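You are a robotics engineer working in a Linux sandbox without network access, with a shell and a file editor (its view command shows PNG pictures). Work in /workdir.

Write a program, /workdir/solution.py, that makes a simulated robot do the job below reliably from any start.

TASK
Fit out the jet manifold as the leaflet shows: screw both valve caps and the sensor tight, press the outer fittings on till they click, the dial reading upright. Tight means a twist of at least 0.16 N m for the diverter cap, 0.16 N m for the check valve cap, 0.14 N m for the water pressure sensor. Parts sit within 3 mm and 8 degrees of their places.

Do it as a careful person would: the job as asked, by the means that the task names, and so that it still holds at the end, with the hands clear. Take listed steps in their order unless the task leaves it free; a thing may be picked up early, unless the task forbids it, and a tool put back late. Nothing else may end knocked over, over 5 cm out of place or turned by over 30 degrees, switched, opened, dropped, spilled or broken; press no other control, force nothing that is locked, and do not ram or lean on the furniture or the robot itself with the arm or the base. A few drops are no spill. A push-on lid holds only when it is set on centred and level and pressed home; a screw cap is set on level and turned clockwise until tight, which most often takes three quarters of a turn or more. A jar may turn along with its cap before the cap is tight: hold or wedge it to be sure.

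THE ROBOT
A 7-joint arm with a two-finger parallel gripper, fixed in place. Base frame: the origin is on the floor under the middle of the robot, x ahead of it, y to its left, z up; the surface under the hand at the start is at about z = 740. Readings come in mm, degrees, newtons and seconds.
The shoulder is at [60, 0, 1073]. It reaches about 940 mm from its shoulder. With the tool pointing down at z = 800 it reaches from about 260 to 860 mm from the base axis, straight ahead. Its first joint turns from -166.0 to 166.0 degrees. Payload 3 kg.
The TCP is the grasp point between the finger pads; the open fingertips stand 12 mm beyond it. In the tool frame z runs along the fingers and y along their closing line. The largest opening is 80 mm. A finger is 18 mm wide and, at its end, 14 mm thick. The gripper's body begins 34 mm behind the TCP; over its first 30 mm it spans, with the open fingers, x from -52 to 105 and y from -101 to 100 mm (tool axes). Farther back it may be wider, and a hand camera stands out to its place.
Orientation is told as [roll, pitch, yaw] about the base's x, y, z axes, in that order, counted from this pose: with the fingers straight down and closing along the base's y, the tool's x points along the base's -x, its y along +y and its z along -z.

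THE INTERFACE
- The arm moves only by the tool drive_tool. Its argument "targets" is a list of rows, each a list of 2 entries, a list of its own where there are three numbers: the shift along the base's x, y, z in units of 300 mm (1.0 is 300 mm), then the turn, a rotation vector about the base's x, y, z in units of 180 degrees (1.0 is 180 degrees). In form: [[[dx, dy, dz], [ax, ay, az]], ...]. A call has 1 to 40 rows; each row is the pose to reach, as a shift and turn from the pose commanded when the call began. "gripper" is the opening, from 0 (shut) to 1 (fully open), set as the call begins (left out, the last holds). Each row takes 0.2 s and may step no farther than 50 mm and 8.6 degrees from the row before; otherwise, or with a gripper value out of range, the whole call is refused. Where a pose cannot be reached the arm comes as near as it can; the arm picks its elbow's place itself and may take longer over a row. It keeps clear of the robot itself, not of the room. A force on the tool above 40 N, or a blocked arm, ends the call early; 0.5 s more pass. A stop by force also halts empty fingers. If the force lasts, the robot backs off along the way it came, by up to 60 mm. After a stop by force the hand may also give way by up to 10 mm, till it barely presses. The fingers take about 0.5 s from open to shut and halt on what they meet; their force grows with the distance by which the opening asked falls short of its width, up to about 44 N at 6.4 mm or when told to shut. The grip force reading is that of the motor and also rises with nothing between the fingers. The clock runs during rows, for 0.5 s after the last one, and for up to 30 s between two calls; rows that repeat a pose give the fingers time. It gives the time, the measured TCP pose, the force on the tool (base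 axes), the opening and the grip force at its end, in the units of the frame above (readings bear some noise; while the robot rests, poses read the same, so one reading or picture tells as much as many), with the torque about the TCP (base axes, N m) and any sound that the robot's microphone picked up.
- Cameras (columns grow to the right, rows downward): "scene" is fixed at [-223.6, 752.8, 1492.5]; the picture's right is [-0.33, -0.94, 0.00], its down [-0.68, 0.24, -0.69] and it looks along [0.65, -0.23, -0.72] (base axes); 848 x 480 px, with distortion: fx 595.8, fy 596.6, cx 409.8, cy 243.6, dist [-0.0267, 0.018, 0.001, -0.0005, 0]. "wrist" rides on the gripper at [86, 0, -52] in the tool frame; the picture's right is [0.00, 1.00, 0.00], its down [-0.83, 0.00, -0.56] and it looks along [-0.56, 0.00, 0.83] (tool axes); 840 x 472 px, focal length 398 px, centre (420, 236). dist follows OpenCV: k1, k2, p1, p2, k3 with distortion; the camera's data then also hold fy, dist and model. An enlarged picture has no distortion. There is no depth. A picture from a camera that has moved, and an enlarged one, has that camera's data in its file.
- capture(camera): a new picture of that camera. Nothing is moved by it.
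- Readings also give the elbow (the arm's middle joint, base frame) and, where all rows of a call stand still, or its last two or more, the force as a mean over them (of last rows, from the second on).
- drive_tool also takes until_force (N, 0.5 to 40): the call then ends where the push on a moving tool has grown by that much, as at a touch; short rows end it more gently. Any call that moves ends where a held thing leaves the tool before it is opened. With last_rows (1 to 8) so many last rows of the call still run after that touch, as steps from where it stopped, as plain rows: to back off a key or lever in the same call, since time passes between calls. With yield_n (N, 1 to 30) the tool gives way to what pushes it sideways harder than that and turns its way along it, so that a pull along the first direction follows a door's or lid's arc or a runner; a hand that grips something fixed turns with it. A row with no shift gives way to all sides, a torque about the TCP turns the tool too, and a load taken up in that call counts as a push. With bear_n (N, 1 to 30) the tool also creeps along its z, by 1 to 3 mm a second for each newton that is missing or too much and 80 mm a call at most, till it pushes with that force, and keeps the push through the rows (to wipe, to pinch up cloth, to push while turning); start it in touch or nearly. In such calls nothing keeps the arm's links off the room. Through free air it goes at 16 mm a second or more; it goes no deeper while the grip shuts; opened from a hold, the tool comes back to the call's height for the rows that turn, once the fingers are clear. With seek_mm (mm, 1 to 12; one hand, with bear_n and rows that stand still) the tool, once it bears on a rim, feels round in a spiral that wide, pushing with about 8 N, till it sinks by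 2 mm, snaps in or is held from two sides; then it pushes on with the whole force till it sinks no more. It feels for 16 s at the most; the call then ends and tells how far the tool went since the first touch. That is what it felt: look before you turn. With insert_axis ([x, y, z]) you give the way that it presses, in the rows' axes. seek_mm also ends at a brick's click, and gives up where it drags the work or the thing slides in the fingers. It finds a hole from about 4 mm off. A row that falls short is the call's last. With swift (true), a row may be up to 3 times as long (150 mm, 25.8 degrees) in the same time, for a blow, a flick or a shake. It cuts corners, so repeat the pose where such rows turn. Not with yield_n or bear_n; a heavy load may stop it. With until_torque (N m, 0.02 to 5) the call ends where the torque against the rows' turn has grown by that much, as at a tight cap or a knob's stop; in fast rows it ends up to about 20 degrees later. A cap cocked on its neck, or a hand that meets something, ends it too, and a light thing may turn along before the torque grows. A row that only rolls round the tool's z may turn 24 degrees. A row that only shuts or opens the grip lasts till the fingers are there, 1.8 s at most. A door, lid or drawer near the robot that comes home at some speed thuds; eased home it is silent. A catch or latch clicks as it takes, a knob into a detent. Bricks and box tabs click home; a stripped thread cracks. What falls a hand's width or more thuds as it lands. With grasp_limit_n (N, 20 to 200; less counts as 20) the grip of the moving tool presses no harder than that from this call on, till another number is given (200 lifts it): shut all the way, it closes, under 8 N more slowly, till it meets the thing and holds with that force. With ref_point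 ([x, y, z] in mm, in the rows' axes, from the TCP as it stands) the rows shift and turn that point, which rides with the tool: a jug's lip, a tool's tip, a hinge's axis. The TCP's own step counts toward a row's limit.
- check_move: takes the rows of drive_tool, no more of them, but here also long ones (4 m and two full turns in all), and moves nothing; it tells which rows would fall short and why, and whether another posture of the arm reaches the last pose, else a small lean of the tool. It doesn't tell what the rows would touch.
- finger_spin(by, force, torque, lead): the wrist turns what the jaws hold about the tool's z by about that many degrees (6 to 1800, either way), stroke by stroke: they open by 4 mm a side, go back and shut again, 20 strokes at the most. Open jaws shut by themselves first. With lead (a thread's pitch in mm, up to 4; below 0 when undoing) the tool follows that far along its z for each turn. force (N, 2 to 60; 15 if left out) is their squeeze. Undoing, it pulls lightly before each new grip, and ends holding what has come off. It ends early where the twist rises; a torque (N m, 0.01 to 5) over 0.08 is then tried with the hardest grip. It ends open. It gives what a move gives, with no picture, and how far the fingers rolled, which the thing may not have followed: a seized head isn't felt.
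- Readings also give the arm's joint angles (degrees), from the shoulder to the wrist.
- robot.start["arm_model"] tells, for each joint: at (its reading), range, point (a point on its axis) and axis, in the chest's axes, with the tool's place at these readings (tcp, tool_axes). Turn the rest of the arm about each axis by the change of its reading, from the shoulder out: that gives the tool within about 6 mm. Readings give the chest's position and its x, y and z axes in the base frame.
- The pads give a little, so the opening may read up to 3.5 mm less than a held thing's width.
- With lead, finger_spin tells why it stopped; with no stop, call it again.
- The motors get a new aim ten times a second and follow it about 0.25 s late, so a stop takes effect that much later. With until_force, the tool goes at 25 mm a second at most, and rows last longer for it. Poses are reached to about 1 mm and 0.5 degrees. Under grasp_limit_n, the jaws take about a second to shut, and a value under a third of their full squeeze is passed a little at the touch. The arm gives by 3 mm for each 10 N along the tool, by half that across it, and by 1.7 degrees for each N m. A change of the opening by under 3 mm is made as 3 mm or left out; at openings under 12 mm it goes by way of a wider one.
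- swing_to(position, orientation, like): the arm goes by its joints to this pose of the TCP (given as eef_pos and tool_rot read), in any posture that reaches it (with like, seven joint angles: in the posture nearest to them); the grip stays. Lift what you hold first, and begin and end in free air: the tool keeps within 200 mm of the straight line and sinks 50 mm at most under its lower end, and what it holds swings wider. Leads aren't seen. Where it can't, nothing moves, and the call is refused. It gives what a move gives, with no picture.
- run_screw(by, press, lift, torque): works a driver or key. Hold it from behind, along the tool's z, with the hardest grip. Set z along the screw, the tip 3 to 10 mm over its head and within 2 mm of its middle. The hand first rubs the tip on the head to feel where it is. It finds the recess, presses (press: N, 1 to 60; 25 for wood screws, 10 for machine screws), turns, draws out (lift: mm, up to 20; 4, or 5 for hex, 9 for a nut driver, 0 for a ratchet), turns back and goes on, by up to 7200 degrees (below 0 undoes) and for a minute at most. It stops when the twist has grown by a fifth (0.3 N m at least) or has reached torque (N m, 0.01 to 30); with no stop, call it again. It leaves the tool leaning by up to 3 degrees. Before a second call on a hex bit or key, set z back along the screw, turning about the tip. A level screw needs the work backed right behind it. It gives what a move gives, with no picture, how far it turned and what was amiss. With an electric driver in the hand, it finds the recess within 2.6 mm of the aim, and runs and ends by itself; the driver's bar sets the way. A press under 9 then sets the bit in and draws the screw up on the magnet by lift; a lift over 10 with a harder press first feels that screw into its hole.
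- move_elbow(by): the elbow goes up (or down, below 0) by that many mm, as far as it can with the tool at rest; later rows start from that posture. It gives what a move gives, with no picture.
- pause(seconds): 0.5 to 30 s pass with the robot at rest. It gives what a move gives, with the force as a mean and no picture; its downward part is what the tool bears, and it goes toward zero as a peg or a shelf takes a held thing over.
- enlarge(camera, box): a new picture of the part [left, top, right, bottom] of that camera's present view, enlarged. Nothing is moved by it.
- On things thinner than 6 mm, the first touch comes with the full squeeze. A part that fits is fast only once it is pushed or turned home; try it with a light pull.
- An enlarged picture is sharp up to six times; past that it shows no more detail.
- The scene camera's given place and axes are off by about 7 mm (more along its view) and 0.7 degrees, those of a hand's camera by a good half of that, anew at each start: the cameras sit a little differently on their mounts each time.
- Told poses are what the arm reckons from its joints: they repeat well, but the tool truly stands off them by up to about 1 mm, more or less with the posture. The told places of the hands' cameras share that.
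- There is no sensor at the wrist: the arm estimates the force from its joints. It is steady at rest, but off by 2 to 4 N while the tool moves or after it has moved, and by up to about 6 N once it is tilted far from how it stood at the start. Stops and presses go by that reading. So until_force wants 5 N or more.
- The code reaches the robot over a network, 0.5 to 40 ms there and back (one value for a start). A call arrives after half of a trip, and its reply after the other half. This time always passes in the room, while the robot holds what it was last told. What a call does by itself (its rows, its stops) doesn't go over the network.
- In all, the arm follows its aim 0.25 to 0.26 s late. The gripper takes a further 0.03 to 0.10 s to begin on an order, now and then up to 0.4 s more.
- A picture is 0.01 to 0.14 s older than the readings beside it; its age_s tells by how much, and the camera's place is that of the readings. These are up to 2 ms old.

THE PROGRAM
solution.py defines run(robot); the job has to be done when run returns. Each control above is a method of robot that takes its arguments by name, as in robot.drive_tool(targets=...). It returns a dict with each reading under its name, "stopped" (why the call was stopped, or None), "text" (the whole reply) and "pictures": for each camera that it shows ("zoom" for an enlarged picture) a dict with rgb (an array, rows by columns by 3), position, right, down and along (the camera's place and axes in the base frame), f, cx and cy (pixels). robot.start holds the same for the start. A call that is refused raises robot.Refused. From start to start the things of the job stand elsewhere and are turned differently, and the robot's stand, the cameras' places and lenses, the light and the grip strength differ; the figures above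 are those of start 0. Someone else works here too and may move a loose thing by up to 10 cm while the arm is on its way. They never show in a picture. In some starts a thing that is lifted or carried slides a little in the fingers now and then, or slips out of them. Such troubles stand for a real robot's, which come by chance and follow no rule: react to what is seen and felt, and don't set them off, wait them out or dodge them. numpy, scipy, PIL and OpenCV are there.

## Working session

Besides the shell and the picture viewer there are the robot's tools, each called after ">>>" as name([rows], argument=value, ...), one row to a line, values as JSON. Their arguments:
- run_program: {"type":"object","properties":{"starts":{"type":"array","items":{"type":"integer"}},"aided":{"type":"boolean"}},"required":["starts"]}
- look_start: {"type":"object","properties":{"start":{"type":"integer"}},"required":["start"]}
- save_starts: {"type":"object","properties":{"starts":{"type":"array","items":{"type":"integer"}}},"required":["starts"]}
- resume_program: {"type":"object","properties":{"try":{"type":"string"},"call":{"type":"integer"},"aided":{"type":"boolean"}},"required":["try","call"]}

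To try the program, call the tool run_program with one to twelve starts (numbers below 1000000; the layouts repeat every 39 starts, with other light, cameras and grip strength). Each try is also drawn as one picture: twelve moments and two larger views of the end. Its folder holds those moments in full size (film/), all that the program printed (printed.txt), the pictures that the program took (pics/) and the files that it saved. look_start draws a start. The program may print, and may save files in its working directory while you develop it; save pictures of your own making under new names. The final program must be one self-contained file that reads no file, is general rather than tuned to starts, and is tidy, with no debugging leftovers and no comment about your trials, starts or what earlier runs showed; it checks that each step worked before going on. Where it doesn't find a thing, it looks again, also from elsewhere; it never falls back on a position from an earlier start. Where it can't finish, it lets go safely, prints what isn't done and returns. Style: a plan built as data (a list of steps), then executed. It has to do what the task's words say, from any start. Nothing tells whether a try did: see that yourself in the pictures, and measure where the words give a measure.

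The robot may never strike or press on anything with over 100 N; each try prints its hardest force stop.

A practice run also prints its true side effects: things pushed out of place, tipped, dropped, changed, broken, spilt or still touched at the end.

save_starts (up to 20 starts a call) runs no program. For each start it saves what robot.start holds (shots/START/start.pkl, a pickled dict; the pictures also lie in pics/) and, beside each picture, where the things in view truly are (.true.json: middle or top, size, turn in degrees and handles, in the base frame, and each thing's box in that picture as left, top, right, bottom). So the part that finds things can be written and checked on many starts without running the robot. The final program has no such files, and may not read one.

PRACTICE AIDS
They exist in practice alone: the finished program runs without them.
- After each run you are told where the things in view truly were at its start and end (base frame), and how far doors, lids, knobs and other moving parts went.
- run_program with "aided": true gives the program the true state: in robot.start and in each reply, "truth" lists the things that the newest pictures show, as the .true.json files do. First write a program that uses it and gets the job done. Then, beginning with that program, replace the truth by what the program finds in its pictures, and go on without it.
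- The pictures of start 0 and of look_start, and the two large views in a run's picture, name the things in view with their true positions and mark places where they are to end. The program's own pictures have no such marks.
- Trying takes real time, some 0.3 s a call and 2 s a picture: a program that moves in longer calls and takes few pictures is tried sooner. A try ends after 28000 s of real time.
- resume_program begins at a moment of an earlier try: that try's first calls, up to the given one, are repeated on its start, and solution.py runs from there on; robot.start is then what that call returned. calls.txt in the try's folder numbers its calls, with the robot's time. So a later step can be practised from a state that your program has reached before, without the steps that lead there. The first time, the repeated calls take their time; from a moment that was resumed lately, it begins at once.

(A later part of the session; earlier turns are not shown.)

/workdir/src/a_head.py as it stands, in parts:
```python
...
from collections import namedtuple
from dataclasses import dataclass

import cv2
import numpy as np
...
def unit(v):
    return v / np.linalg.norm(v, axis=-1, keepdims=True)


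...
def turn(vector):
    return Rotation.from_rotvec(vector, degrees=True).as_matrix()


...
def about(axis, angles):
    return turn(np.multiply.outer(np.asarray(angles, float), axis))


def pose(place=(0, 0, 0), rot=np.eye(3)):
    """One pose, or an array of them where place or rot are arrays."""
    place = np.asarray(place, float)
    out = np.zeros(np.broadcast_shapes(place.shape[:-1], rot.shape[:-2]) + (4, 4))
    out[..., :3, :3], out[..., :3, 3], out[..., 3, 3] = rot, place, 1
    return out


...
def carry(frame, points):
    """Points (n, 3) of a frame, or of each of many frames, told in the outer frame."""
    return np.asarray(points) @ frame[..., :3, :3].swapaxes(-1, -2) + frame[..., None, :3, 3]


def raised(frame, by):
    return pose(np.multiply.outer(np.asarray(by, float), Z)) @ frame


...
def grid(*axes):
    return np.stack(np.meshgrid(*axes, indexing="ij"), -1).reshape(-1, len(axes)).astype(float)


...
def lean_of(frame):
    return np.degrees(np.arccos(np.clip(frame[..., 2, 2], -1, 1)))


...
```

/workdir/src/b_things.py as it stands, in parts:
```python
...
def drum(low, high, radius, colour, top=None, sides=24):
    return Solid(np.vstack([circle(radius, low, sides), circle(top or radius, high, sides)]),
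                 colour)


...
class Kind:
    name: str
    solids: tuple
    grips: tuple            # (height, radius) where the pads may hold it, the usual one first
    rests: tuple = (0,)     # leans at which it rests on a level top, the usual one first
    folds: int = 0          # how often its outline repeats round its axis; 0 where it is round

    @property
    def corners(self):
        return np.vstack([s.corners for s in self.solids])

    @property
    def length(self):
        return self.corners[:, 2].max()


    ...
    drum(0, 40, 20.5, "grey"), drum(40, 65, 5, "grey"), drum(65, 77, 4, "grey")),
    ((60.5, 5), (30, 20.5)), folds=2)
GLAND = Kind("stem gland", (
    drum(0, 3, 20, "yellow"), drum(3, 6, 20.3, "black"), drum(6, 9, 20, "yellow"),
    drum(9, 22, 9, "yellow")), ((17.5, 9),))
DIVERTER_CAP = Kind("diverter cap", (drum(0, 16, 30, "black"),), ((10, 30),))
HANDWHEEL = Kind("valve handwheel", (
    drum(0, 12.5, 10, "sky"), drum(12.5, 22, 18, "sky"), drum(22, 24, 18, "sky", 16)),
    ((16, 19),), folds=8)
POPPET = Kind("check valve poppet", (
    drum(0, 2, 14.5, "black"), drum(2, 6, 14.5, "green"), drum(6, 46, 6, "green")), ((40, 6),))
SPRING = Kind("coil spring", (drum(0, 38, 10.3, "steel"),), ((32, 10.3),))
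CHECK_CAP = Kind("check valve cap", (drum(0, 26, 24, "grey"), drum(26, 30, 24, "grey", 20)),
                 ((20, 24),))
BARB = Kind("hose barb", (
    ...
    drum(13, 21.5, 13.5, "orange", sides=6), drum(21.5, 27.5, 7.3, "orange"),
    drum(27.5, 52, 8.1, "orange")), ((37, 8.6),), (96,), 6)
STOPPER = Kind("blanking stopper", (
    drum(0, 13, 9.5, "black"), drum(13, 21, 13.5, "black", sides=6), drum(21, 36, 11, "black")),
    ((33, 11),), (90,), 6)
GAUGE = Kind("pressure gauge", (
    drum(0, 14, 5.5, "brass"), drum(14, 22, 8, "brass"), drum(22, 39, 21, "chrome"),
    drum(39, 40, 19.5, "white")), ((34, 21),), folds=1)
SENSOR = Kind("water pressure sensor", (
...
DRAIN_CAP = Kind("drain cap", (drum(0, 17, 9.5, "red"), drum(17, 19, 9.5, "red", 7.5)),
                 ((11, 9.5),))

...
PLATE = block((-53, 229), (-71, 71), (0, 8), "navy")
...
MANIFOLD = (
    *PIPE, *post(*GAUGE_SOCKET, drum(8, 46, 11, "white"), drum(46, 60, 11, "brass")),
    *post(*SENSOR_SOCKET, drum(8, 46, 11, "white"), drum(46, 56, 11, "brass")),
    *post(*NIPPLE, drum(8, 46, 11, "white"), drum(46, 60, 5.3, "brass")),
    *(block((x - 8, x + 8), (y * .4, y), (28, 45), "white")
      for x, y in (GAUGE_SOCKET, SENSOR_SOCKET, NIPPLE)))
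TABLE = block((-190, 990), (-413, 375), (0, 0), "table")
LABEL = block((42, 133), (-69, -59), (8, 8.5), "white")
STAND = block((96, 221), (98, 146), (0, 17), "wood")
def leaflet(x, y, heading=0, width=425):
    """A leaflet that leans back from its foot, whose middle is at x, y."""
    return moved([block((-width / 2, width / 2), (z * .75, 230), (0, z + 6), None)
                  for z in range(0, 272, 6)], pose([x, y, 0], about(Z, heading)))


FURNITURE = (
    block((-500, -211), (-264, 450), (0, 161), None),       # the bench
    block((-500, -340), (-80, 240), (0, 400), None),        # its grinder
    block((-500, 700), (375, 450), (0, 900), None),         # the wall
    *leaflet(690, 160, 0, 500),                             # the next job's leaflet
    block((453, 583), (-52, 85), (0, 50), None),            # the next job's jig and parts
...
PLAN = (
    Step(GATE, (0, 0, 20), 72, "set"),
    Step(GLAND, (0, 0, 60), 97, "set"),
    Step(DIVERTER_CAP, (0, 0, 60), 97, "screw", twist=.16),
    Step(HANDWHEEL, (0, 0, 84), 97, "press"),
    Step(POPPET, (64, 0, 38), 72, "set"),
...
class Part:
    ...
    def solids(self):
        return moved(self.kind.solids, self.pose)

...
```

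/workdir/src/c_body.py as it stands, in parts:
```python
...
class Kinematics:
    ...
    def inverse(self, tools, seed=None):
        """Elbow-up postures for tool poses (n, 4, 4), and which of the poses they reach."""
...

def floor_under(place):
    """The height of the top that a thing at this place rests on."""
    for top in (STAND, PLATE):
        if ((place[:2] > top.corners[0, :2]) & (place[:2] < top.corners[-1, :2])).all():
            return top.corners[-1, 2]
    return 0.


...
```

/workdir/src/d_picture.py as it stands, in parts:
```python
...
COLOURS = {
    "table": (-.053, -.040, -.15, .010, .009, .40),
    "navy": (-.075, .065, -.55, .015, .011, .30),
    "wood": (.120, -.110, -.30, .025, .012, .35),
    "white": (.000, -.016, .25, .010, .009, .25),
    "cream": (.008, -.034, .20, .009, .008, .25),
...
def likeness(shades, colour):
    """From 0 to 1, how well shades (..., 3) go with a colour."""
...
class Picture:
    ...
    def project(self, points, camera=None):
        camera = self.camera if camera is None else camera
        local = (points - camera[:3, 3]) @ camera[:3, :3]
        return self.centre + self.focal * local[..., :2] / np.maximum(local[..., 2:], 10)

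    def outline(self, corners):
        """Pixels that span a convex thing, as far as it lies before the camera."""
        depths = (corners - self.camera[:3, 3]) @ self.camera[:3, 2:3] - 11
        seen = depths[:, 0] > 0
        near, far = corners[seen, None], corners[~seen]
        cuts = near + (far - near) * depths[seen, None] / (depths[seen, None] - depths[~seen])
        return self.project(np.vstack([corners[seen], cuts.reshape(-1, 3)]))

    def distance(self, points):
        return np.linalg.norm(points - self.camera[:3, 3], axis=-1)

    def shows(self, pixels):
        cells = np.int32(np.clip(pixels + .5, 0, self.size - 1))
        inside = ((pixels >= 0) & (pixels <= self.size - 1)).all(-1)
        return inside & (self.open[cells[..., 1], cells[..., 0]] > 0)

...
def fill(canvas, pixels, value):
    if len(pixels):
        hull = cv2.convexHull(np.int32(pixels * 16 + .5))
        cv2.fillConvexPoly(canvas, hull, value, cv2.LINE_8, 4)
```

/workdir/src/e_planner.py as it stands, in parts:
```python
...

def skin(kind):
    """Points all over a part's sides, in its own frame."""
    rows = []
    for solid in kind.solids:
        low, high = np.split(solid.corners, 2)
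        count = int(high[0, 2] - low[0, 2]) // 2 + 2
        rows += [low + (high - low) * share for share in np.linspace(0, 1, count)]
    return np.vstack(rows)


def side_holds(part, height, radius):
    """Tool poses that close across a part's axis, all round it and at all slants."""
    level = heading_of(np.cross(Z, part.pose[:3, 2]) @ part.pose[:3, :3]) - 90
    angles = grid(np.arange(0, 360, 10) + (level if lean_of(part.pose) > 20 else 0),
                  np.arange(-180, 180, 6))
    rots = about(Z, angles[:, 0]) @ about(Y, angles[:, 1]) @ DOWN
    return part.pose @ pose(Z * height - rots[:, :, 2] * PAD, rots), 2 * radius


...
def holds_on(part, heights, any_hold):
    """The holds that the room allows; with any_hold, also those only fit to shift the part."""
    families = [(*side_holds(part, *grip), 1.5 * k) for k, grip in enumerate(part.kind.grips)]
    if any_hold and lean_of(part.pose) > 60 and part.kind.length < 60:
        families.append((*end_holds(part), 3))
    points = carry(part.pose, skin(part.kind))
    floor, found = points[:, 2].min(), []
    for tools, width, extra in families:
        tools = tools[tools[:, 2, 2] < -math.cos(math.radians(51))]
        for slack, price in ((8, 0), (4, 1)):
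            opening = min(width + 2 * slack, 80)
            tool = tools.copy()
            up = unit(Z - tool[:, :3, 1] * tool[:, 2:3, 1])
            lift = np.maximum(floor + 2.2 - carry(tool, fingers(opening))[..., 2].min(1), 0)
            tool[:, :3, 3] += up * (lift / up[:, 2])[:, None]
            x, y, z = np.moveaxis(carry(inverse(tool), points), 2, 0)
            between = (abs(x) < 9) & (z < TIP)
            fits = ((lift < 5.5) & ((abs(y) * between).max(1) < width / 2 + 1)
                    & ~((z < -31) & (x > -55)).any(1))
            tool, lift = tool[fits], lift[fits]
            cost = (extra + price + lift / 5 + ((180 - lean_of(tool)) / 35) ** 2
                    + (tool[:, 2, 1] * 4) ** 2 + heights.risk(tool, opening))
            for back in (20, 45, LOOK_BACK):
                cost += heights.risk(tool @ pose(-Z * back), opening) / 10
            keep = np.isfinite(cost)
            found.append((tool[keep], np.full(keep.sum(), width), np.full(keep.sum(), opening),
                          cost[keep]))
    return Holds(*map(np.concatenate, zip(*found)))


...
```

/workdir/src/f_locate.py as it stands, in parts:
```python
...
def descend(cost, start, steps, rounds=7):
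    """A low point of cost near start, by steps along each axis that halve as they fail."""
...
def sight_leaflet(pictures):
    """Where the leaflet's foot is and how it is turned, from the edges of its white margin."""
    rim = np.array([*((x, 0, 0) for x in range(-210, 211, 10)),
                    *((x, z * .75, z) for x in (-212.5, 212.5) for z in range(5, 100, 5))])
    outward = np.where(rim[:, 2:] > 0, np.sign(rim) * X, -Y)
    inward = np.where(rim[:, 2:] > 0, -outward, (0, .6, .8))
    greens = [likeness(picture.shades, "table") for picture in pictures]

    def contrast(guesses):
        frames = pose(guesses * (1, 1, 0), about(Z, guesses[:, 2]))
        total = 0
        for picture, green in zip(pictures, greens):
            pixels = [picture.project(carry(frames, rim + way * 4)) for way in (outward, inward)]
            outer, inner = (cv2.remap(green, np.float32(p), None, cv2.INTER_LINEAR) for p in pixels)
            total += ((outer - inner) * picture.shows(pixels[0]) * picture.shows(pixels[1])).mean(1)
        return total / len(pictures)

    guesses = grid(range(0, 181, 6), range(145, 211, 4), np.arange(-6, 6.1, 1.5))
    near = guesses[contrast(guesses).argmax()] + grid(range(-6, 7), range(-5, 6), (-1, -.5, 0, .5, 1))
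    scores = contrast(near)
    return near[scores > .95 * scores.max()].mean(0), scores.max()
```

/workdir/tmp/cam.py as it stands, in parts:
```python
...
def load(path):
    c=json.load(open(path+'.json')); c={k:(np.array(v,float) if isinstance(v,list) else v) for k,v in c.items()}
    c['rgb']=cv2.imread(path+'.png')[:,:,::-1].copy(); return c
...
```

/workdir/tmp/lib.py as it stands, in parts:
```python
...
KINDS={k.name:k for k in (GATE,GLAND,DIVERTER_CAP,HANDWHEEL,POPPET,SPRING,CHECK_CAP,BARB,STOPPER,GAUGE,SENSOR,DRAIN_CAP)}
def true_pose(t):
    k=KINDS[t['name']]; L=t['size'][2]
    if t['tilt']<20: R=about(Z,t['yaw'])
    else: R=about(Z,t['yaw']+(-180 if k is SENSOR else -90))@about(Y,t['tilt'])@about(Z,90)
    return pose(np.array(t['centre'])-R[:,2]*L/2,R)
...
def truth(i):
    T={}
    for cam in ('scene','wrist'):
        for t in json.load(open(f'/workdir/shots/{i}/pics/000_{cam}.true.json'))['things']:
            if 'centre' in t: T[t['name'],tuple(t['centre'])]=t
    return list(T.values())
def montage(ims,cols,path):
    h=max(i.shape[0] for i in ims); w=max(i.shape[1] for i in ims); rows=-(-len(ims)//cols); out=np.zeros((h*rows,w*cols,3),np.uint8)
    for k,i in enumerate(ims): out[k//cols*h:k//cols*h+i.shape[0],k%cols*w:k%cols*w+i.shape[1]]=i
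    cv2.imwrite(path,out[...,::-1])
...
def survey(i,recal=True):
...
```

View /workdir/tmp/a.png

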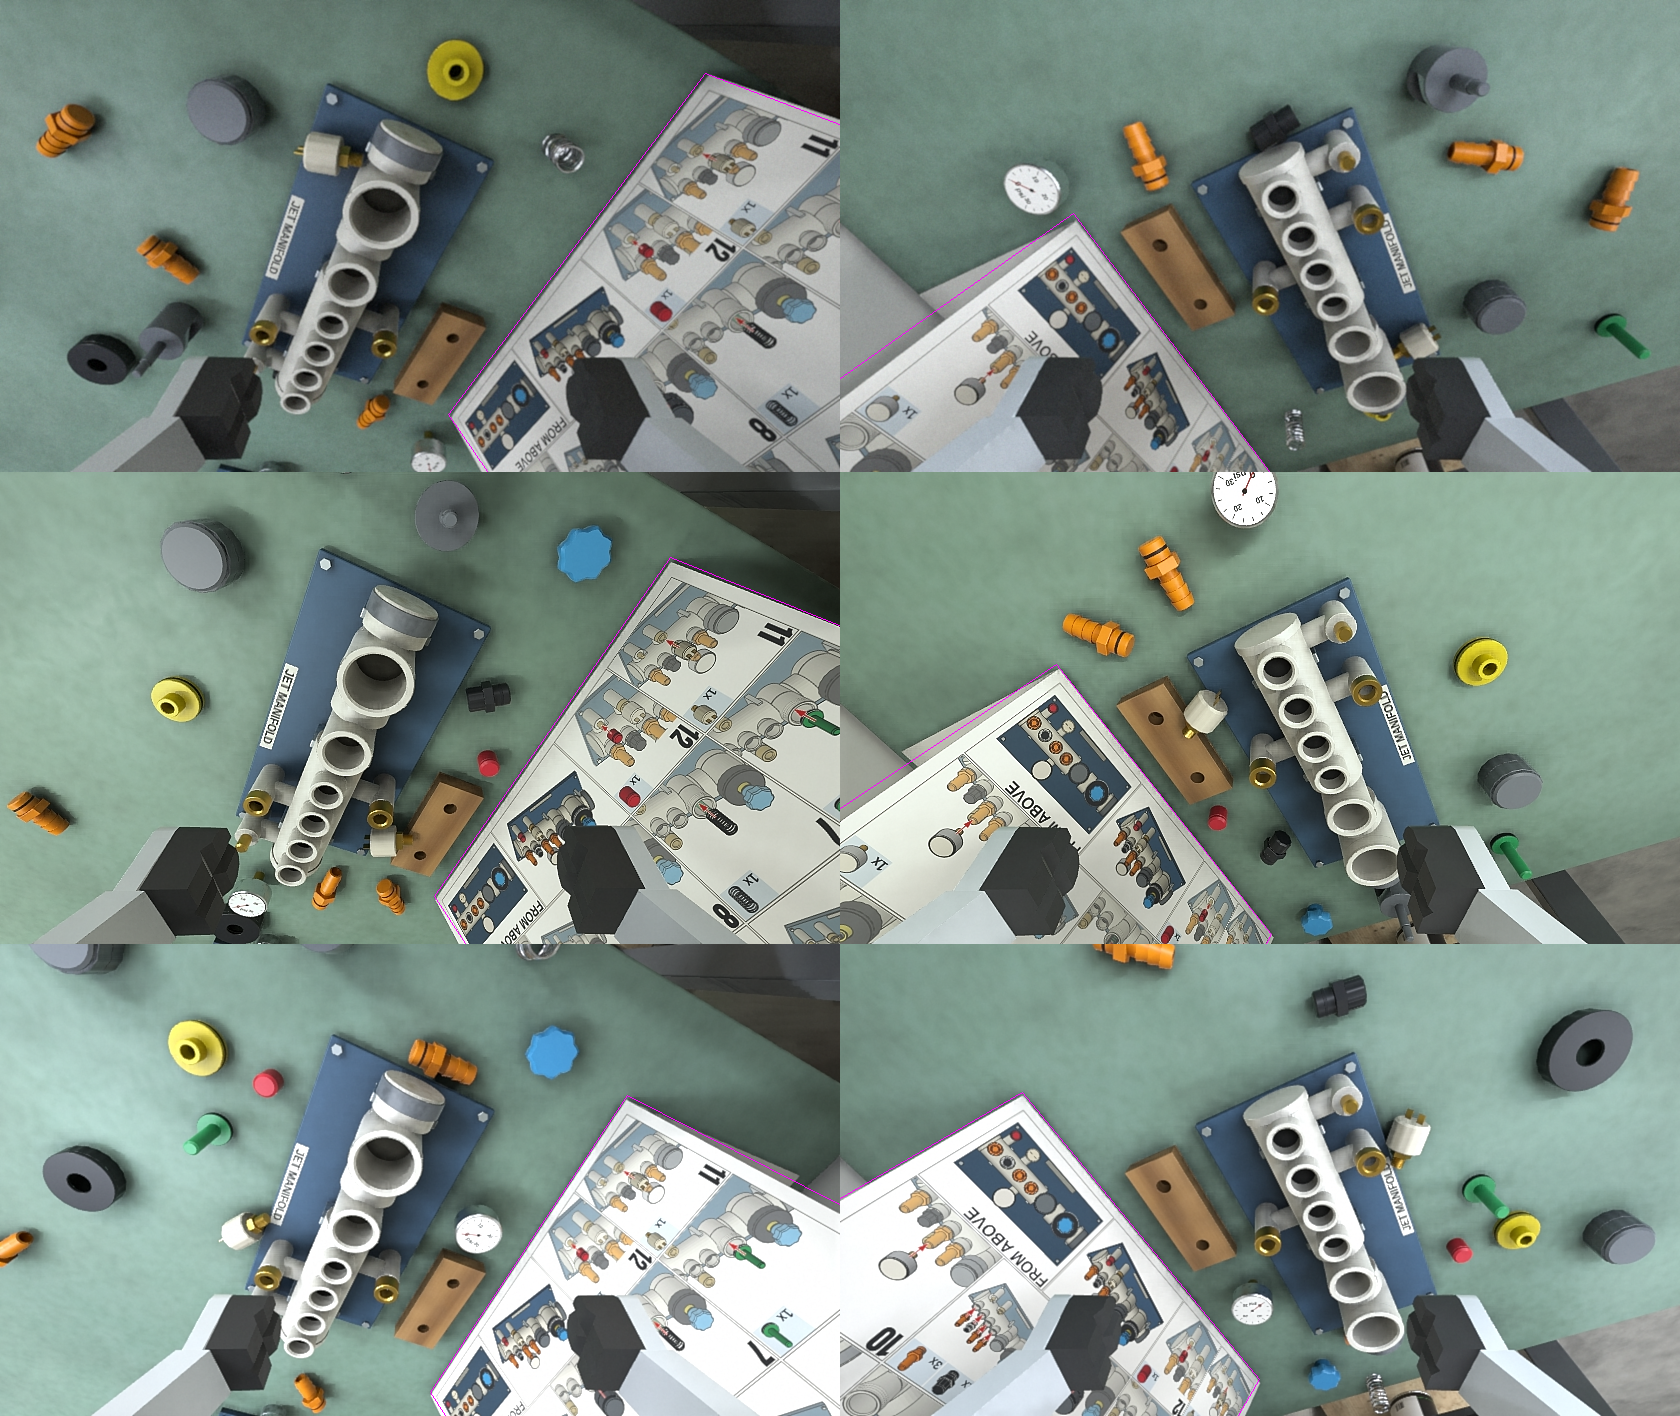

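```bash
cd /workdir; sed -i 's/(z \* .75, 230)/(z * .68, 230)/' src/b_things.py; sed -i 's/(x, z \* .75, z)/(x, z * .69, z)/' src/f_locate.py
python3 - <<'E'
s=open('/workdir/src/b_things.py').read()
s=s.replace('''((60.5, 5), (30, 20.5)), folds=2)''','''((60.5, 5), (30, 20.5)), (0, 90), 2)''')
s=s.replace('''drum(9, 22, 9, "yellow")), ((17.5, 9),))''','''drum(9, 22, 9, "yellow")), ((17.5, 9),), (0, 125))''')
s=s.replace('''((10, 30),))''','''((10, 30),), (0,))''')
s=s.replace('''((16, 19),), folds=8)''','''((16, 19),), (0, 180, 55), 8)''')
s=s.replace('''drum(6, 46, 6, "green")), ((40, 6),))''','''drum(6, 46, 6, "green")),
    ((40, 6),), (0, 102))''')
s=s.replace('''((32, 10.3),))''','''((32, 10.3),), (0, 90))''')
s=s.replace('''((20, 24),))''','''((20, 24),), (0, 90, 180))''')
s=s.replace('''((37, 8.6),), (96,), 6)''','''((37, 8.6),), (96, 0), 6)''')
s=s.replace('''((33, 11),), (90,), 6)''','''((33, 11),), (90, 0), 6)''')
s=s.replace('''((34, 21),), folds=1)''','''((34, 21),), (0, 90, 55, 180), 1)''')
s=s.replace('''((11, 9.5),))''','''((11, 9.5),), (0, 90, 180))''')
s=s.replace('''    rests: tuple = (0,)     #''','''    rests: tuple            #''')
open('/workdir/src/b_things.py','w').write(s)
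E
cat > src/i_find.py <<'E'
# ---------------------------------------------------------------- finding the parts

# What else a known surface may pass for, in its shade or its gloss.
PASSES_FOR = {"white": ("grey", "cream"), "brass": ("black",), "chrome": ("steel", "grey")}


def hides(solid, place, camera):
    """Whether a solid would stand before a thing at that place, where the two overlap."""
    nearest = (np.clip(place, solid.corners.min(0), solid.corners.max(0)) * .9
               + solid.corners.mean(0) * .1)
    return (camera - nearest) @ (nearest - place) > 0


class Patch:
    """The piece of a picture round a place, with what is known to stand there."""

    def __init__(self, picture, place, reach, known):
        self.picture, self.gains = picture, {}
        self.scale = picture.focal / max((place - picture.camera[:3, 3]) @ picture.camera[:3, 2], 50)
        span = picture.project(place + grid(*[(-reach, reach)] * 3) * .8)
        self.corner, end = (np.int32(np.clip(p, 0, picture.size)) for p in (span.min(0), span.max(0)))
        box = np.s_[self.corner[1]:end[1], self.corner[0]:end[0]]
        self.shades = picture.shades[box]
        self.seen, self.explained = (np.zeros(self.shades.shape[:2], np.float32) for _ in range(2))
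        if not self.seen.size:
            return
        colours, labels = [None, *COLOURS], np.zeros(self.seen.shape, np.uint8)
        known = sorted(known, key=lambda solid: -picture.distance(solid.corners.mean(0)))
        for solid in (TABLE, PLATE, LABEL, STAND, *known):
            fill(labels, picture.outline(solid.corners) - self.corner, colours.index(solid.colour))
        for solid in known:
            if hides(solid, place, picture.camera[:3, 3]):
                fill(labels, picture.outline(solid.corners) - self.corner, 0)
        self.seen[(labels > 0) & (picture.open[box] > 0)] = 1
        for label in np.unique(labels[labels > 0]):
            where = cv2.dilate(np.uint8(labels == label), np.ones((3, 3))) > 0
            for colour in (colours[label], *PASSES_FOR.get(colours[label], ())):
                self.explained[where] = np.maximum(self.explained[where],
                                                   likeness(self.shades[where], colour))

    def gain(self, colour):
        """How much better each pixel goes with a colour than with what is known to be there."""
        if colour not in self.gains:
            like = np.max([likeness(self.shades, c) for c in (colour, *PASSES_FOR.get(colour, ()))
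                           if c == colour or colour != "white"], 0)
            self.gains[colour] = (like - np.maximum(self.explained, .35)) * self.seen
        return self.gains[colour]

    def weigh(self, solids):
        """The gain over the outline of some solids, and the area of it that shows; in mm²."""
        if not self.seen.size:
            return np.zeros(2)
        labels = np.zeros(self.seen.shape, np.uint8)
        colours = [None, *dict.fromkeys(s.colour for s in solids if s.colour)]
        for solid in sorted(solids, key=lambda s: -self.picture.distance(s.corners[0] + s.corners[-1] - s.corners.mean(0))):
            fill(labels, self.picture.project(solid.corners) - self.corner, colours.index(solid.colour))
        gain = sum(self.gain(c)[labels == k].sum() for k, c in enumerate(colours) if c)
        return np.array([gain, self.seen[labels > 0].sum()]) / self.scale ** 2
E
```

```text
(no output)
```

```bash
cd /workdir; python3 - <<'E'
s=open('/workdir/src/b_things.py').read()
s=s.replace('''    @property
    def corners(self):
        return np.vstack([s.corners for s in self.solids])

    @property
    def length(self):
        return self.corners[:, 2].max()
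''','''    @cached_property
    def corners(self):
        return np.vstack([s.corners for s in self.solids])

    @cached_property
    def length(self):
        return self.corners[:, 2].max()

    @cached_property
    def reach(self):
        return np.linalg.norm(self.corners - Z * self.length / 2, axis=1).max()

    @cached_property
    def levels(self):
        return np.array([s.corners[:, 2].mean() for s in self.solids])
''')
open('/workdir/src/b_things.py','w').write(s)
s=open('/workdir/src/a_head.py').read()
s=s.replace("from dataclasses import dataclass\n","from dataclasses import dataclass\nfrom functools import cached_property\n")
open('/workdir/src/a_head.py','w').write(s)
s=open('/workdir/src/i_find.py').read()
s=s[:s.index("    def gain(self, colour):")]
s+='''    def gain(self, colour):
        """How much better each pixel goes with a colour than with what is known to be there."""
        if colour not in self.gains:
            self.gains[colour] = self.seen * (
                likeness(self.shades, colour) - np.maximum(self.explained, .35) if colour else 0)
        return self.gains[colour]

    def outline(self, kind, frame):
        """For each pixel, which of a part's solids shows there, counted from 1."""
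        labels = np.zeros(self.seen.shape, np.uint8)
        level = (self.picture.camera - frame)[:3, 3] @ frame[:3, 2]
        for k in np.argsort(-abs(kind.levels - level)):
            pixels = self.picture.project(carry(frame, kind.solids[k].corners))
            fill(labels, pixels - self.corner, int(k) + 1)
        return labels

    def weigh(self, kind, frame):
        """The gain over a part's outline, and how much of that outline is seen; in mm²."""
        labels = self.outline(kind, frame)
        gain = sum(self.gain(s.colour)[labels == k].sum() for k, s in enumerate(kind.solids, 1))
        return np.array([gain, self.seen[labels > 0].sum()]) / self.scale ** 2


class Evidence:
    """What the pictures that show a place best tell about a part near it."""

    def __init__(self, pictures, kind, place, known, slack=14, count=5):
        near = [p for p in pictures if p.shows(p.project(place + grid(*[(-9, 9)] * 3))).any()]
        patches = [Patch(p, place, kind.reach + slack, known) for p in near]
        patches.sort(key=lambda patch: -patch.sight(place) * patch.scale)
        self.kind, self.patches = kind, [p for p in patches[:count] if p.sight(place) > .1]

    def weigh(self, frame):
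        return sum((patch.weigh(self.kind, frame) for patch in self.patches), np.zeros(2))

    def score(self, frame):
        """The area that a part at this pose explains, by the picture."""
        return self.weigh(frame)[0] / max(len(self.patches), 1)

    def fit(self, frame):
        """The gain by the area: 0.65 where all goes with the part, below 0 where little does."""
        gain, area = self.weigh(frame)
        return gain / (area + 50)

    def adjust(self, frame, motions, rounds=4, stiffness=0):
        """The best pose near a given one, by motions: shifts and turns about the part's middle."""
        middle = pose(carry(frame, [Z * self.kind.length / 2])[0])

        def shifted(amounts):
            motion = amounts @ motions
            return middle @ pose(motion[:3], turn(motion[3:])) @ inverse(middle) @ frame

        def cost(amounts):
            return np.square(amounts) @ (stiffness * ones) - self.score(shifted(amounts))

        ones = np.ones(len(motions))
        return shifted(descend(cost, 0 * ones, ones, rounds)[0])

    def slide(self, frame, by=4, rounds=4):
        """The best pose near a given one, as the part slides on what it rests on."""
        lying = 20 < lean_of(frame) < 160
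        motions = np.diag([by, by, 0, 0, 0, 3. * by])[[0, 1, 5][:2 + lying]]
        return self.adjust(frame, motions, rounds)

    def settle(self, place):
        """The best resting pose near a place."""
        best = []
        for k, lean in enumerate(self.kind.rests):
            frames = [resting(self.kind, *place[:2], heading, lean)
                      for heading in range(0, 360, 30 if lean % 180 else 360)]
            scores = [self.score(frame) for frame in frames]
            for n in np.argsort(scores)[-2:]:
                frame = self.slide(frames[n], 5, 2)
                frame = self.slide(rested(self.kind, frame), 1.5, 2)
                best.append((self.score(frame) * (.93 if k else 1), frame))
        return max(best, key=lambda pair: pair[0])[1]


def likely_places(pictures, kinds, known):
    """For each kind, the places where the pictures together show most of its colours."""
    places = grid(range(-196, 480, 4), range(-412, 240, 4)).reshape(169, -1, 2)
    sums = {kind: np.zeros((2, *places.shape[:2]), np.float32) for kind in kinds}
    for picture in pictures:
        free = picture.open.copy()
        for solid in known:
            fill(free, picture.outline(solid.corners), 0)
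        shades, free = picture.shades[::2, ::2], free[::2, ::2]
        floor = np.max([likeness(shades, c) for c in ("table", "navy", "wood")], 0)
        for kind in kinds:
            colours = {s.colour for s in kind.solids} - {"black", "brass", "chrome", None}
            like = np.max([likeness(shades, c) for c in colours or {"black"}], 0)
            layers = cv2.GaussianBlur(np.dstack([(like - floor).clip(-.1) * free, np.float32(free)]),
                                      (0, 0), 2.5)
            height = kind.length * .6 if kind.rests[0] == 0 else 13
            pixels = picture.project(np.dstack([places, np.full(places.shape[:2], height)]))
            sums[kind] += np.moveaxis(cv2.remap(layers, np.float32(pixels / 2), None,
                                                cv2.INTER_LINEAR), 2, 0)
    leads = {}
    for kind, (gain, weight) in sums.items():
        mean = cv2.GaussianBlur(gain / (weight + 1), (0, 0), 1.5)
        peaks = (mean == cv2.dilate(mean, np.ones((9, 9)))) & (mean > .04)
        leads[kind] = places[peaks][np.argsort(-mean[peaks])[:8]]
    return leads


def find_parts(pictures, wanted, known):
    """Parts of the wanted kinds, the plainest first, each hiding or explaining what it covers."""
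    def judged(kind, place, frame=None):
        evidence = Evidence(pictures, kind, place, known)
        part = Part(kind, evidence.settle(place) if frame is None else frame)
        return evidence.score(part.pose), evidence.fit(part.pose), part

    wanted, known, found = list(wanted), list(known), []
    leads = [judged(kind, np.array([*place, 15]))
             for kind, places in likely_places(pictures, set(wanted), known).items()
             for place in places]
    while leads := [lead for lead in leads if lead[2].kind in wanted and lead[1] > .1]:
        leads.sort(key=lambda lead: lead[0])
        score, fit, part = leads.pop()
        print(part.kind.name, round(score), round(fit, 2), part.middle.round(), [(round(l[0]), round(l[1],2)) for l in leads if l[2].kind is part.kind][::-1]) if DEBUG else 0
        found.append(part)
        wanted.remove(part.kind)
        known += part.solids
        leads = [judged(other.kind, other.middle, other.pose)
                 if np.linalg.norm(other.middle - part.middle) < part.kind.reach + other.kind.reach
                 else (score, fit, other) for score, fit, other in leads if other.kind in wanted]
    return found
'''
s=s.replace('''    def gain(self, colour):''','''    def sight(self, place):
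        """How much of the close surroundings of a place is seen."""
        pixels = self.picture.project(place + grid(*[(-10, 0, 10)] * 3)) - self.corner
        return self.seen.size and cv2.remap(self.seen, np.float32([pixels]), None, 0).mean()

    def gain(self, colour):''')
s=s.replace('''        labels = np.zeros(self.seen.shape, np.uint8)
        level''','''        labels = np.zeros(self.seen.shape, np.uint8)
        level''')
open('/workdir/src/i_find.py','w').write(s)
s=open('/workdir/src/c_body.py').read()
s=s[:s.index("def floor_under(")]
s+='''def rested(kind, frame):
    """A part's pose, raised or lowered till it touches the table, the plate or the stand."""
    points = carry(frame, kind.skin)
    floors = np.zeros(len(points))
    for top in (PLATE, STAND):
        low, high = top.corners[[0, -1]]
        floors[((points > low + 2) & (points < high - 2))[:, :2].all(1)] = high[2]
    return raised(frame, (floors - points[:, 2]).max())


def resting(kind, x, y, heading, lean):
    """The pose of a part that rests with its middle over x, y and its top towards heading."""
    rot = about(Z, heading) @ about(Y, lean) @ about(Z, 90)
    return rested(kind, pose([x, y, 0] - rot[:, 2] * kind.length / 2, rot))
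'''
open('/workdir/src/c_body.py','w').write(s)
s=open('/workdir/src/e_planner.py').read()
a=s.index("def skin(kind):"); b=s.index("def side_holds")
s=s[:a]+s[b:]; s=s.replace("skin(part.kind)","part.kind.skin")
open('/workdir/src/e_planner.py','w').write(s)
s=open('/workdir/src/b_things.py').read()
s=s.replace('''    @cached_property
    def length(''','''    @cached_property
    def skin(self):
        """Points all over its sides."""
        rings = [np.split(s.corners, 2) for s in self.solids]
        return np.vstack([ring for low, high in rings
                          for ring in np.linspace(low, high, int((high - low)[0, 2]) // 2 + 2)])

    @cached_property
    def length(''')
open('/workdir/src/b_things.py','w').write(s)
E
cat > tmp/d1.py <<'E'
exec(open('tmp/lib.py').read())
DEBUG='-v' in sys.argv
leaf=pickle.load(open('tmp/leaf.pkl','rb'))
for i in [int(a) for a in sys.argv[1:] if a!='-v']:
    P,d=survey(i,False); t=time.time()
    found=find_parts(P,[s.kind for s in PLAN],[*MANIFOLD,*FURNITURE,*leaflet(*leaf[i])])
    T=[Part(KINDS[t['name']],inverse(d['frame'])@true_pose(t)) for t in truth(i) if t['name'] in KINDS]; out=[]
    for t_ in T:
        c=[p for p in found if p.kind is t_.kind]
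        if not c: out.append(t_.kind.name+' MISSING'); continue
        p=min(c,key=lambda p:np.linalg.norm(p.middle-t_.middle)); e=p.middle-t_.middle; a=np.degrees(np.arccos(min(1,p.pose[:3,2]@t_.pose[:3,2])))
        if np.linalg.norm(e)>2 or a>4: out.append(f'{t_.kind.name}{t_.middle.round()} {e.round(1)} {a:.0f}')
    print(i,round(time.time()-t),'s',*out,sep=' | ',flush=True)
E
python3 tmp/d1.py 0 -v
```

```text
diverter cap 892 0.29 [ 313. -202.    8.] []
pressure gauge 885 0.44 [286. 172.  20.] [(712, np.float64(0.41)), (360, np.float64(0.25))]
check valve cap 811 0.34 [  -6. -132.   15.] [(601, np.float64(0.29))]
diverter gate 699 0.3 [ 226. -135.   38.] []
stem gland 668 0.51 [-102.   11.   11.] []
water pressure sensor 626 0.44 [ -9. -51.  23.] []
hose barb 506 0.4 [  65. -246.   11.] [(501, np.float64(0.45)), (413, np.float64(0.35))]
hose barb 501 0.45 [267.  91.  11.] [(413, np.float64(0.35))]
valve handwheel 498 0.42 [-147.  -86.   12.] []
coil spring 483 0.53 [-85. 112.  19.] [(161, np.float64(0.25))]
hose barb 413 0.35 [ 151. -154.   11.] []
blanking stopper 331 0.48 [241. -11.  14.] [(183, np.float64(0.35))]
check valve poppet 231 0.35 [ -94. -241.   23.] []
drain cap 196 0.37 [346. -95.  10.] []
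0 | 10 | s | blanking stopper[242. -11.  12.] [-1.5  0.2  1.6] 0
```

```bash
cd /workdir; (python3 tmp/d1.py 5 11 20 1 3 9 16 > tmp/o1.txt &  python3 tmp/d1.py 25 28 35 8 24 38 > tmp/o2.txt; wait); cat tmp/o1.txt tmp/o2.txt
```

```text
5 | 12 | s | diverter gate[ -66. -229.   38.] [301.5 144.1 -17.4] 90 | coil spring[-91. -91.  19.] [  30.9 -144.9    0.1] 0 | diverter cap MISSING | check valve cap[246. -99.  15.] [ -52.6 -184.1    0.1] 0 | hose barb[ -40. -102.   11.] [-0.6 -0.7  0.2] 168 | water pressure sensor[43. 54. 23.] [3.1 8.4 0.1] 180
11 | 12 | s | hose barb[365.  21.  11.] [2.  1.5 0.3] 0 | pressure gauge[118. 129.  23.] [-0.9 12.  10.2] 55
20 | 9 | s | coil spring MISSING | hose barb[277. 124.  11.] [-0.4 -0.1 -0. ] 168
1 | 12 | s | stem gland MISSING | diverter cap MISSING | check valve cap[-29. 108.  15.] [-0.2  2.   0.1] 0 | blanking stopper[ 153. -157.   12.] [-171.3  263.5   -0.2] 164 | pressure gauge[278. 107.  20.] [ -79.4 -349.9    0.1] nan | water pressure sensor MISSING
3 | 11 | s | blanking stopper[384.  10.  12.] [-479.9   12.1    6.1] 90 | water pressure sensor[ 368. -100.   15.] [ 7.4 -1.5  0.1] 179
9 | 11 | s | blanking stopper[127. -87.  12.] [-0.9  0.7 -0.4] 5 | water pressure sensor[-18. -55.  23.] [-3.2  8.1 -0.1] 179
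16 | 10 | s | diverter gate[-118.  -98.   38.] [415.9 -89.1   0.5] 0 | coil spring[  -1. -258.   19.] [-111.1  156.7    0. ] 0 | check valve cap[ 299. -187.   15.] [-416.1   86.7    9. ] 90 | blanking stopper[375. -38.  12.] [ 0.9  1.4 -0.3] 6
25 | 13 | s | hose barb[166. -82.  12.] [-0.9 -0.7 -0.8] 5 | blanking stopper[253.  -1.  12.] [-2.4  0.6 -0.3] 3
28 | 11 | s | diverter gate MISSING | coil spring[-97.  48.  19.] [ 121.6 -322.7   -0. ] 0 | diverter cap[362.  -6.   8.] [ 1.6  2.6 -0. ] 0 | check valve cap MISSING | blanking stopper[ -81. -269.   12.] [-2.3  1.8 -0.3] 176 | pressure gauge[ 62. 106.  21.] [ 105.7 -247.3   -1. ] 90
35 | 10 | s | diverter gate[-128.  -49.   39.] [-2.  -2.1 -0.1] 0 | stem gland[-134. -224.   12.] [-1.6 -1.6 -0.6] 0 | hose barb[-182.   29.   12.] [-2.5 -1.3 -0.5] 1 | hose barb[ 343. -176.   12.] [-2.1 -0.7 -0.5] 1 | blanking stopper[447. -55.  13.] [-307.8  -49.3   -0.9] 57 | pressure gauge[-148.  126.   21.] [ 606.5 -490.8   -0.6] 0 | drain cap[272.  84.  11.] [-0.7 -1.7 -1.1] 0
8 | 11 | s | diverter gate[ -72. -282.   38.] [ 16.1 173.9   0.2] 0 | check valve cap[ -59. -107.   15.] [  -9.7 -176.1    8.7] 90
24 | 11 | s | coil spring[ -28. -240.   19.] [-78.1 120.    0. ] 0 | valve handwheel[-139.  143.   12.] [-2.   0.2  0. ] 0
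38 | 11 | s | diverter gate[-123.  -98.   38.] [-2.3  0.   0.5] 0 | coil spring[-169.   36.   19.] [ 133.8 -282.    -0. ] 0 | diverter cap MISSING | check valve cap[ -43. -248.   15.] [199.6  16.6  -0. ] 0 | water pressure sensor[146. -87.  15.] [ 5.9 -5.2 -0. ] 88/workdir/tmp/d1.py:11: RuntimeWarning: invalid value encountered in arccos
  p=min(c,key=lambda p:np.linalg.norm(p.middle-t_.middle)); e=p.middle-t_.middle; a=np.degrees(np.arccos(min(1,p.pose[:3,2]@t_.pose[:3,2])))
```

```bash
cd /workdir; cat > tmp/col2.py <<'E'
exec(open('tmp/lib.py').read())
leaf=pickle.load(open('tmp/leaf.pkl','rb')); D={}
for i in leaf:
    P,d=survey(i,False)
    T=[Part(KINDS[t['name']],inverse(d['frame'])@true_pose(t)) for t in truth(i) if t['name'] in KINDS]
    for k,p in enumerate(P):
        for t in T:
            if not p.shows(p.project(t.middle)): continue
            pa=Patch(p,t.middle,t.kind.reach+8,[*MANIFOLD,*FURNITURE,*[s for o in T if o is not t for s in o.solids]])
            if not pa.seen.size: continue
            L=pa.outline(t.kind,t.pose)
            for n,s in enumerate(t.kind.solids,1):
                m=(cv2.erode(np.uint8(L==n),np.ones((5,5)))>0)&(pa.seen>0)
                if s.colour and m.any(): D.setdefault((t.kind.name,s.colour),{}).setdefault(i,[]).append(pa.shades[m])
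            m=(cv2.dilate(np.uint8(L>0),np.ones((17,17)))>0)&~(cv2.dilate(np.uint8(L>0),np.ones((7,7)))>0)&(pa.seen>0)
            if abs(t.middle[1])>110: D.setdefault(('halo','table'),{}).setdefault(i,[]).append(pa.shades[m])
    print(i,[p.table.round().tolist() for p in (P[0],P[3],P[7],P[9])])
D={k:{i:np.vstack(x) for i,x in v.items()} for k,v in D.items()}; pickle.dump(D,open('tmp/col.pkl','wb'))
for k in [('halo','table'),('diverter cap','black'),('check valve cap','grey'),('water pressure sensor','cream'),('pressure gauge','white')]:
    print(k)
    for i,x in D[k].items(): print('  ',i,(np.median(x,0)*[1000,1000,100]).round(),(x.std(0)*[1000,1000,100]).round(),likeness(x,k[1]).mean().round(2),end='\n' if list(D[k]).index(i)%2 else '')
    print()
E
python3 tmp/col2.py
```

```text
0 [[110.0, 135.0, 124.0], [124.0, 151.0, 141.0], [113.0, 137.0, 128.0], [105.0, 127.0, 117.0]]
5 [[133.0, 151.0, 130.0], [169.0, 190.0, 166.0], [174.0, 194.0, 171.0], [172.0, 193.0, 169.0]]
11 [[111.0, 139.0, 126.0], [126.0, 157.0, 144.0], [115.0, 142.0, 131.0], [108.0, 135.0, 123.0]]
20 [[123.0, 150.0, 131.0], [138.0, 167.0, 148.0], [148.0, 177.0, 159.0], [133.0, 160.0, 143.0]]
1 [[165.0, 181.0, 149.0], [161.0, 176.0, 145.0], [184.0, 199.0, 166.0], [130.0, 141.0, 117.0]]
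3 [[93.0, 110.0, 96.0], [102.0, 121.0, 105.0], [108.0, 127.0, 111.0], [113.0, 130.0, 115.0]]
9 [[114.0, 138.0, 121.0], [136.0, 162.0, 144.0], [127.0, 152.0, 135.0], [122.0, 145.0, 129.0]]
16 [[123.0, 150.0, 132.0], [123.0, 149.0, 133.0], [128.0, 153.0, 136.0], [123.0, 147.0, 132.0]]
25 [[90.0, 112.0, 100.0], [100.0, 123.0, 111.0], [92.0, 112.0, 103.0], [100.0, 122.0, 112.0]]
28 [[134.0, 159.0, 141.0], [149.0, 176.0, 157.0], [138.0, 161.0, 145.0], [125.0, 147.0, 132.0]]
35 [[158.0, 184.0, 165.0], [183.0, 213.0, 192.0], [171.0, 196.0, 178.0], [152.0, 177.0, 159.0]]
8 [[114.0, 137.0, 114.0], [142.0, 168.0, 142.0], [127.0, 149.0, 127.0], [119.0, 142.0, 119.0]]
24 [[116.0, 127.0, 103.0], [131.0, 144.0, 117.0], [129.0, 139.0, 115.0], [132.0, 143.0, 117.0]]
38 [[125.0, 154.0, 142.0], [163.0, 198.0, 186.0], [141.0, 171.0, 160.0], [149.0, 179.0, 169.0]]
('halo', 'table')
   0 [-51. -39. -12.] [ 6.  6. 24.] 0.99   5 [-50. -39.  -5.] [ 8.  6. 29.] 0.97
   11 [-51. -39. -11.] [41. 18. 22.] 0.89   20 [-53. -42. -14.] [ 6.  5. 21.] 0.99
   1 [-53. -41. -14.] [ 5.  6. 31.] 0.98   3 [-47. -39. -12.] [ 7.  6. 27.] 0.95
   9 [-51. -40. -13.] [ 7.  7. 23.] 0.99   16 [-52. -40.  -7.] [ 7.  6. 21.] 0.99
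   25 [-51. -41. -16.] [16.  9. 25.] 0.97   28 [-52. -40. -14.] [ 8.  7. 26.] 0.97
   35 [-52. -40. -15.] [ 8.  6. 33.] 0.96   8 [-51. -41. -11.] [13. 10. 34.] 0.93
   24 [-52. -42. -15.] [14. 11. 23.] 0.99   38 [-51. -38.  -6.] [ 9. 22. 18.] 0.99

('diverter cap', 'black')
   0 [ -8.   6. -77.] [16. 15. 42.] 0.72   5 [-10.  -6. -66.] [13. 15. 58.] 0.38
   11 [ -9.   1. -83.] [16. 14. 34.] 0.84   20 [ -8.   4. -60.] [14. 15. 43.] 0.64
   1 [ -9.  -5. -42.] [14. 16. 50.] 0.44   3 [ -6.   0. -87.] [16. 15. 31.] 0.86
   9 [-11.   0. -82.] [16. 16. 36.] 0.78   16 [ -9.   2. -76.] [15. 14. 33.] 0.81
   25 [-10.  -2. -88.] [18. 15. 31.] 0.85   28 [-11.  -3. -87.] [16. 14. 34.] 0.84
   35 [-11.  -4. -79.] [14. 13. 36.] 0.84   8 [ -7.  -2. -81.] [13. 15. 41.] 0.77
   24 [ -8.  -4. -92.] [14. 18. 43.] 0.68   38 [ -9.  -1. -50.] [17. 13. 55.] 0.44

('check valve cap', 'grey')
   0 [-12.   3. -15.] [10. 10. 36.] 0.82   5 [-15.   1. -14.] [ 8. 12. 34.] 0.82
   11 [-13.   3. -12.] [11. 11. 38.] 0.74   20 [-14.   3. -20.] [ 8.  8. 28.] 0.91
   1 [-15.  -1. -47.] [ 6.  8. 35.] 0.85   3 [-10.   1. -31.] [11. 10. 37.] 0.8
   9 [-14.   1. -14.] [11. 11. 38.] 0.76   16 [-15.   4. -15.] [ 7.  9. 28.] 0.89
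   25 [-14.   2. -29.] [11.  9. 32.] 0.85   28 [-15.   2.  -7.] [10. 10. 36.] 0.79
   35 [-17.  -0. -11.] [ 9. 10. 36.] 0.81   8 [-16.  -0. -26.] [ 9. 10. 31.] 0.87
   24 [-15.  -3. -31.] [ 7. 11. 33.] 0.77   38 [-15.   2. -18.] [ 9. 10. 31.] 0.85

('water pressure sensor', 'cream')
   0 [ 10. -36.  30.] [ 5.  5. 23.] 0.97   5 [  2. -37.  14.] [ 6.  8. 29.] 0.87
   11 [ 10. -36.  33.] [ 6.  7. 24.] 0.94   20 [  5. -38.  28.] [ 8. 12. 28.] 0.94
   1 [-22. -26.  38.] [10. 27. 24.] 0.33   3 [  9. -34.  35.] [ 5.  9. 34.] 0.91
   9 [  8. -35.  30.] [ 5.  6. 22.] 0.97   16 [ 10. -34.  23.] [ 4.  8. 28.] 0.93
   25 [  7. -37.  33.] [ 6.  7. 22.] 0.94   28 [  6. -36.  21.] [ 5.  8. 22.] 0.94
   35 [ -7. -22.  31.] [ 5. 18. 21.] 0.51   8 [  3. -33.  39.] [ 7. 11. 27.] 0.87
   24 [  6. -40.  16.] [ 5.  7. 24.] 0.95   38 [ 10. -36.  18.] [28. 53. 46.] 0.66

('pressure gauge', 'white')
   0 [  5. -11.  58.] [ 6.  2. 12.] 0.96   5 [-8. -0. 52.] [ 9.  5. 12.] 0.84
   11 [  6. -12.  55.] [ 6.  3. 13.] 0.95   20 [-4. -1. 48.] [15.  6. 20.] 0.88
   1 [-22.  11.  50.] [11. 14. 23.] 0.33   3 [  6. -11.  54.] [10.  4. 25.] 0.93
   9 [ 0. -3. 54.] [13.  4. 16.] 0.93   16 [  2. -14.  51.] [ 9.  4. 17.] 0.97
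   25 [  7. -11.  54.] [14.  4. 16.] 0.91   28 [-48. -48. -55.] [51. 59. 24.] 0.0
   35 [ -4. -19.  27.] [11.  7. 18.] 0.97   8 [  3. -14.  49.] [14.  8. 21.] 0.93
   24 [-13.   3.  50.] [14.  3. 11.] 0.72   38 [  6. -16.  45.] [ 8.  4. 16.] 0.95
```

```bash
cd /workdir; cat > tmp/col3.py <<'E'
exec(open('tmp/lib.py').read())
D=pickle.load(open('tmp/col.pkl','rb')); ims=[]
for k in [('halo','table'),('diverter cap','black'),('blanking stopper','black'),('check valve cap','grey'),('diverter gate','grey'),('coil spring','steel'),('water pressure sensor','cream'),('pressure gauge','white'),('pressure gauge','chrome')]:
    x=np.vstack([v[np.random.randint(len(v),size=3000)] for v in D[k].values()]); row=[]
    for a,b,ra,rb in ((0,1,(-.1,.06),(-.08,.08)),(0,2,(-.1,.06),(-1.6,.9))):
        H=np.histogram2d(x[:,b],x[:,a],80,(rb,ra))[0][::-1]; im=cv2.resize(cv2.applyColorMap(np.uint8(np.sqrt(H/H.max())*255),cv2.COLORMAP_INFERNO)[...,::-1],(260,260),interpolation=0).copy()
        f=lambda u,v:(int((u-ra[0])/(ra[1]-ra[0])*260),int((rb[1]-v)/(rb[1]-rb[0])*260))
        cv2.line(im,f(0,-9),f(0,9),(0,120,0)); cv2.line(im,f(-9,0),f(9,0),(0,120,0)); cv2.putText(im,k[0][-12:]+' '+k[1],(2,12),0,.45,(255,255,255)); ims.append(im)
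montage(ims,6,'tmp/a.png')
for k,v in D.items():
    x=np.vstack([v[np.random.randint(len(v),size=3000)] for v in v.values()]); m=np.median(x,0); c,s=unit(m[:2]); y=(x-m)@np.array([[c,-s,0],[s,c,0],[0,0,1]])
    print(k,m.round(3),(np.diff(np.percentile(y,[8,92],axis=0),axis=0)[0]/2.8).round(3),np.percentile(x[:,2],[5,95]).round(2),likeness(x,k[1]).mean().round(2))
E
python3 tmp/col3.py
```

```text
('diverter gate', 'grey') [-0.016 -0.    -0.422] [0.01  0.012 0.301] [-1.04 -0.04] 0.79
('halo', 'table') [-0.051 -0.04  -0.114] [0.007 0.005 0.247] [-0.66  0.16] 0.97
('stem gland', 'yellow') [ 0.039 -0.317 -0.084] [0.057 0.011 0.329] [-0.93  0.21] 0.86
('coil spring', 'steel') [-0.014 -0.02  -0.298] [0.016 0.01  0.376] [-0.85  0.38] 0.89
('diverter cap', 'black') [-0.009 -0.002 -0.814] [0.018 0.012 0.433] [-1.72 -0.23] 0.71
('valve handwheel', 'sky') [-0.166  0.096 -0.007] [0.022 0.007 0.225] [-0.56  0.25] 0.9
('check valve cap', 'grey') [-0.014  0.001 -0.219] [0.009 0.011 0.362] [-1.02  0.11] 0.83
('hose barb', 'orange') [ 0.19  -0.209 -0.15 ] [0.054 0.02  0.326] [-0.86  0.21] 0.87
('blanking stopper', 'black') [-0.009 -0.005 -0.898] [0.018 0.008 0.329] [-1.34 -0.24] 0.81
('water pressure sensor', 'brass') [ 0.072 -0.194 -0.539] [0.062 0.028 0.406] [-1.01  0.34] 0.87
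('water pressure sensor', 'cream') [ 0.006 -0.036  0.267] [0.011 0.009 0.269] [-0.37  0.52] 0.84
('drain cap', 'red') [ 0.34   0.019 -0.285] [0.077 0.012 0.362] [-1.04  0.07] 0.86
('pressure gauge', 'brass') [ 0.003 -0.176 -0.992] [0.064 0.031 0.337] [-1.49  0.12] 0.38
('pressure gauge', 'chrome') [-0.051 -0.04  -0.307] [0.02 0.03 0.24] [-0.79  0.  ] 0.91
('pressure gauge', 'white') [ 0.002 -0.01   0.498] [0.011 0.011 0.283] [-0.46  0.72] 0.8
('check valve poppet', 'green') [-0.258 -0.171 -0.473] [0.07  0.007 0.335] [-1.1   0.06] 0.84
('hose barb', 'black') [ 0.096 -0.067 -0.66 ] [0.064 0.018 0.425] [-1.3  -0.05] 0.03
```

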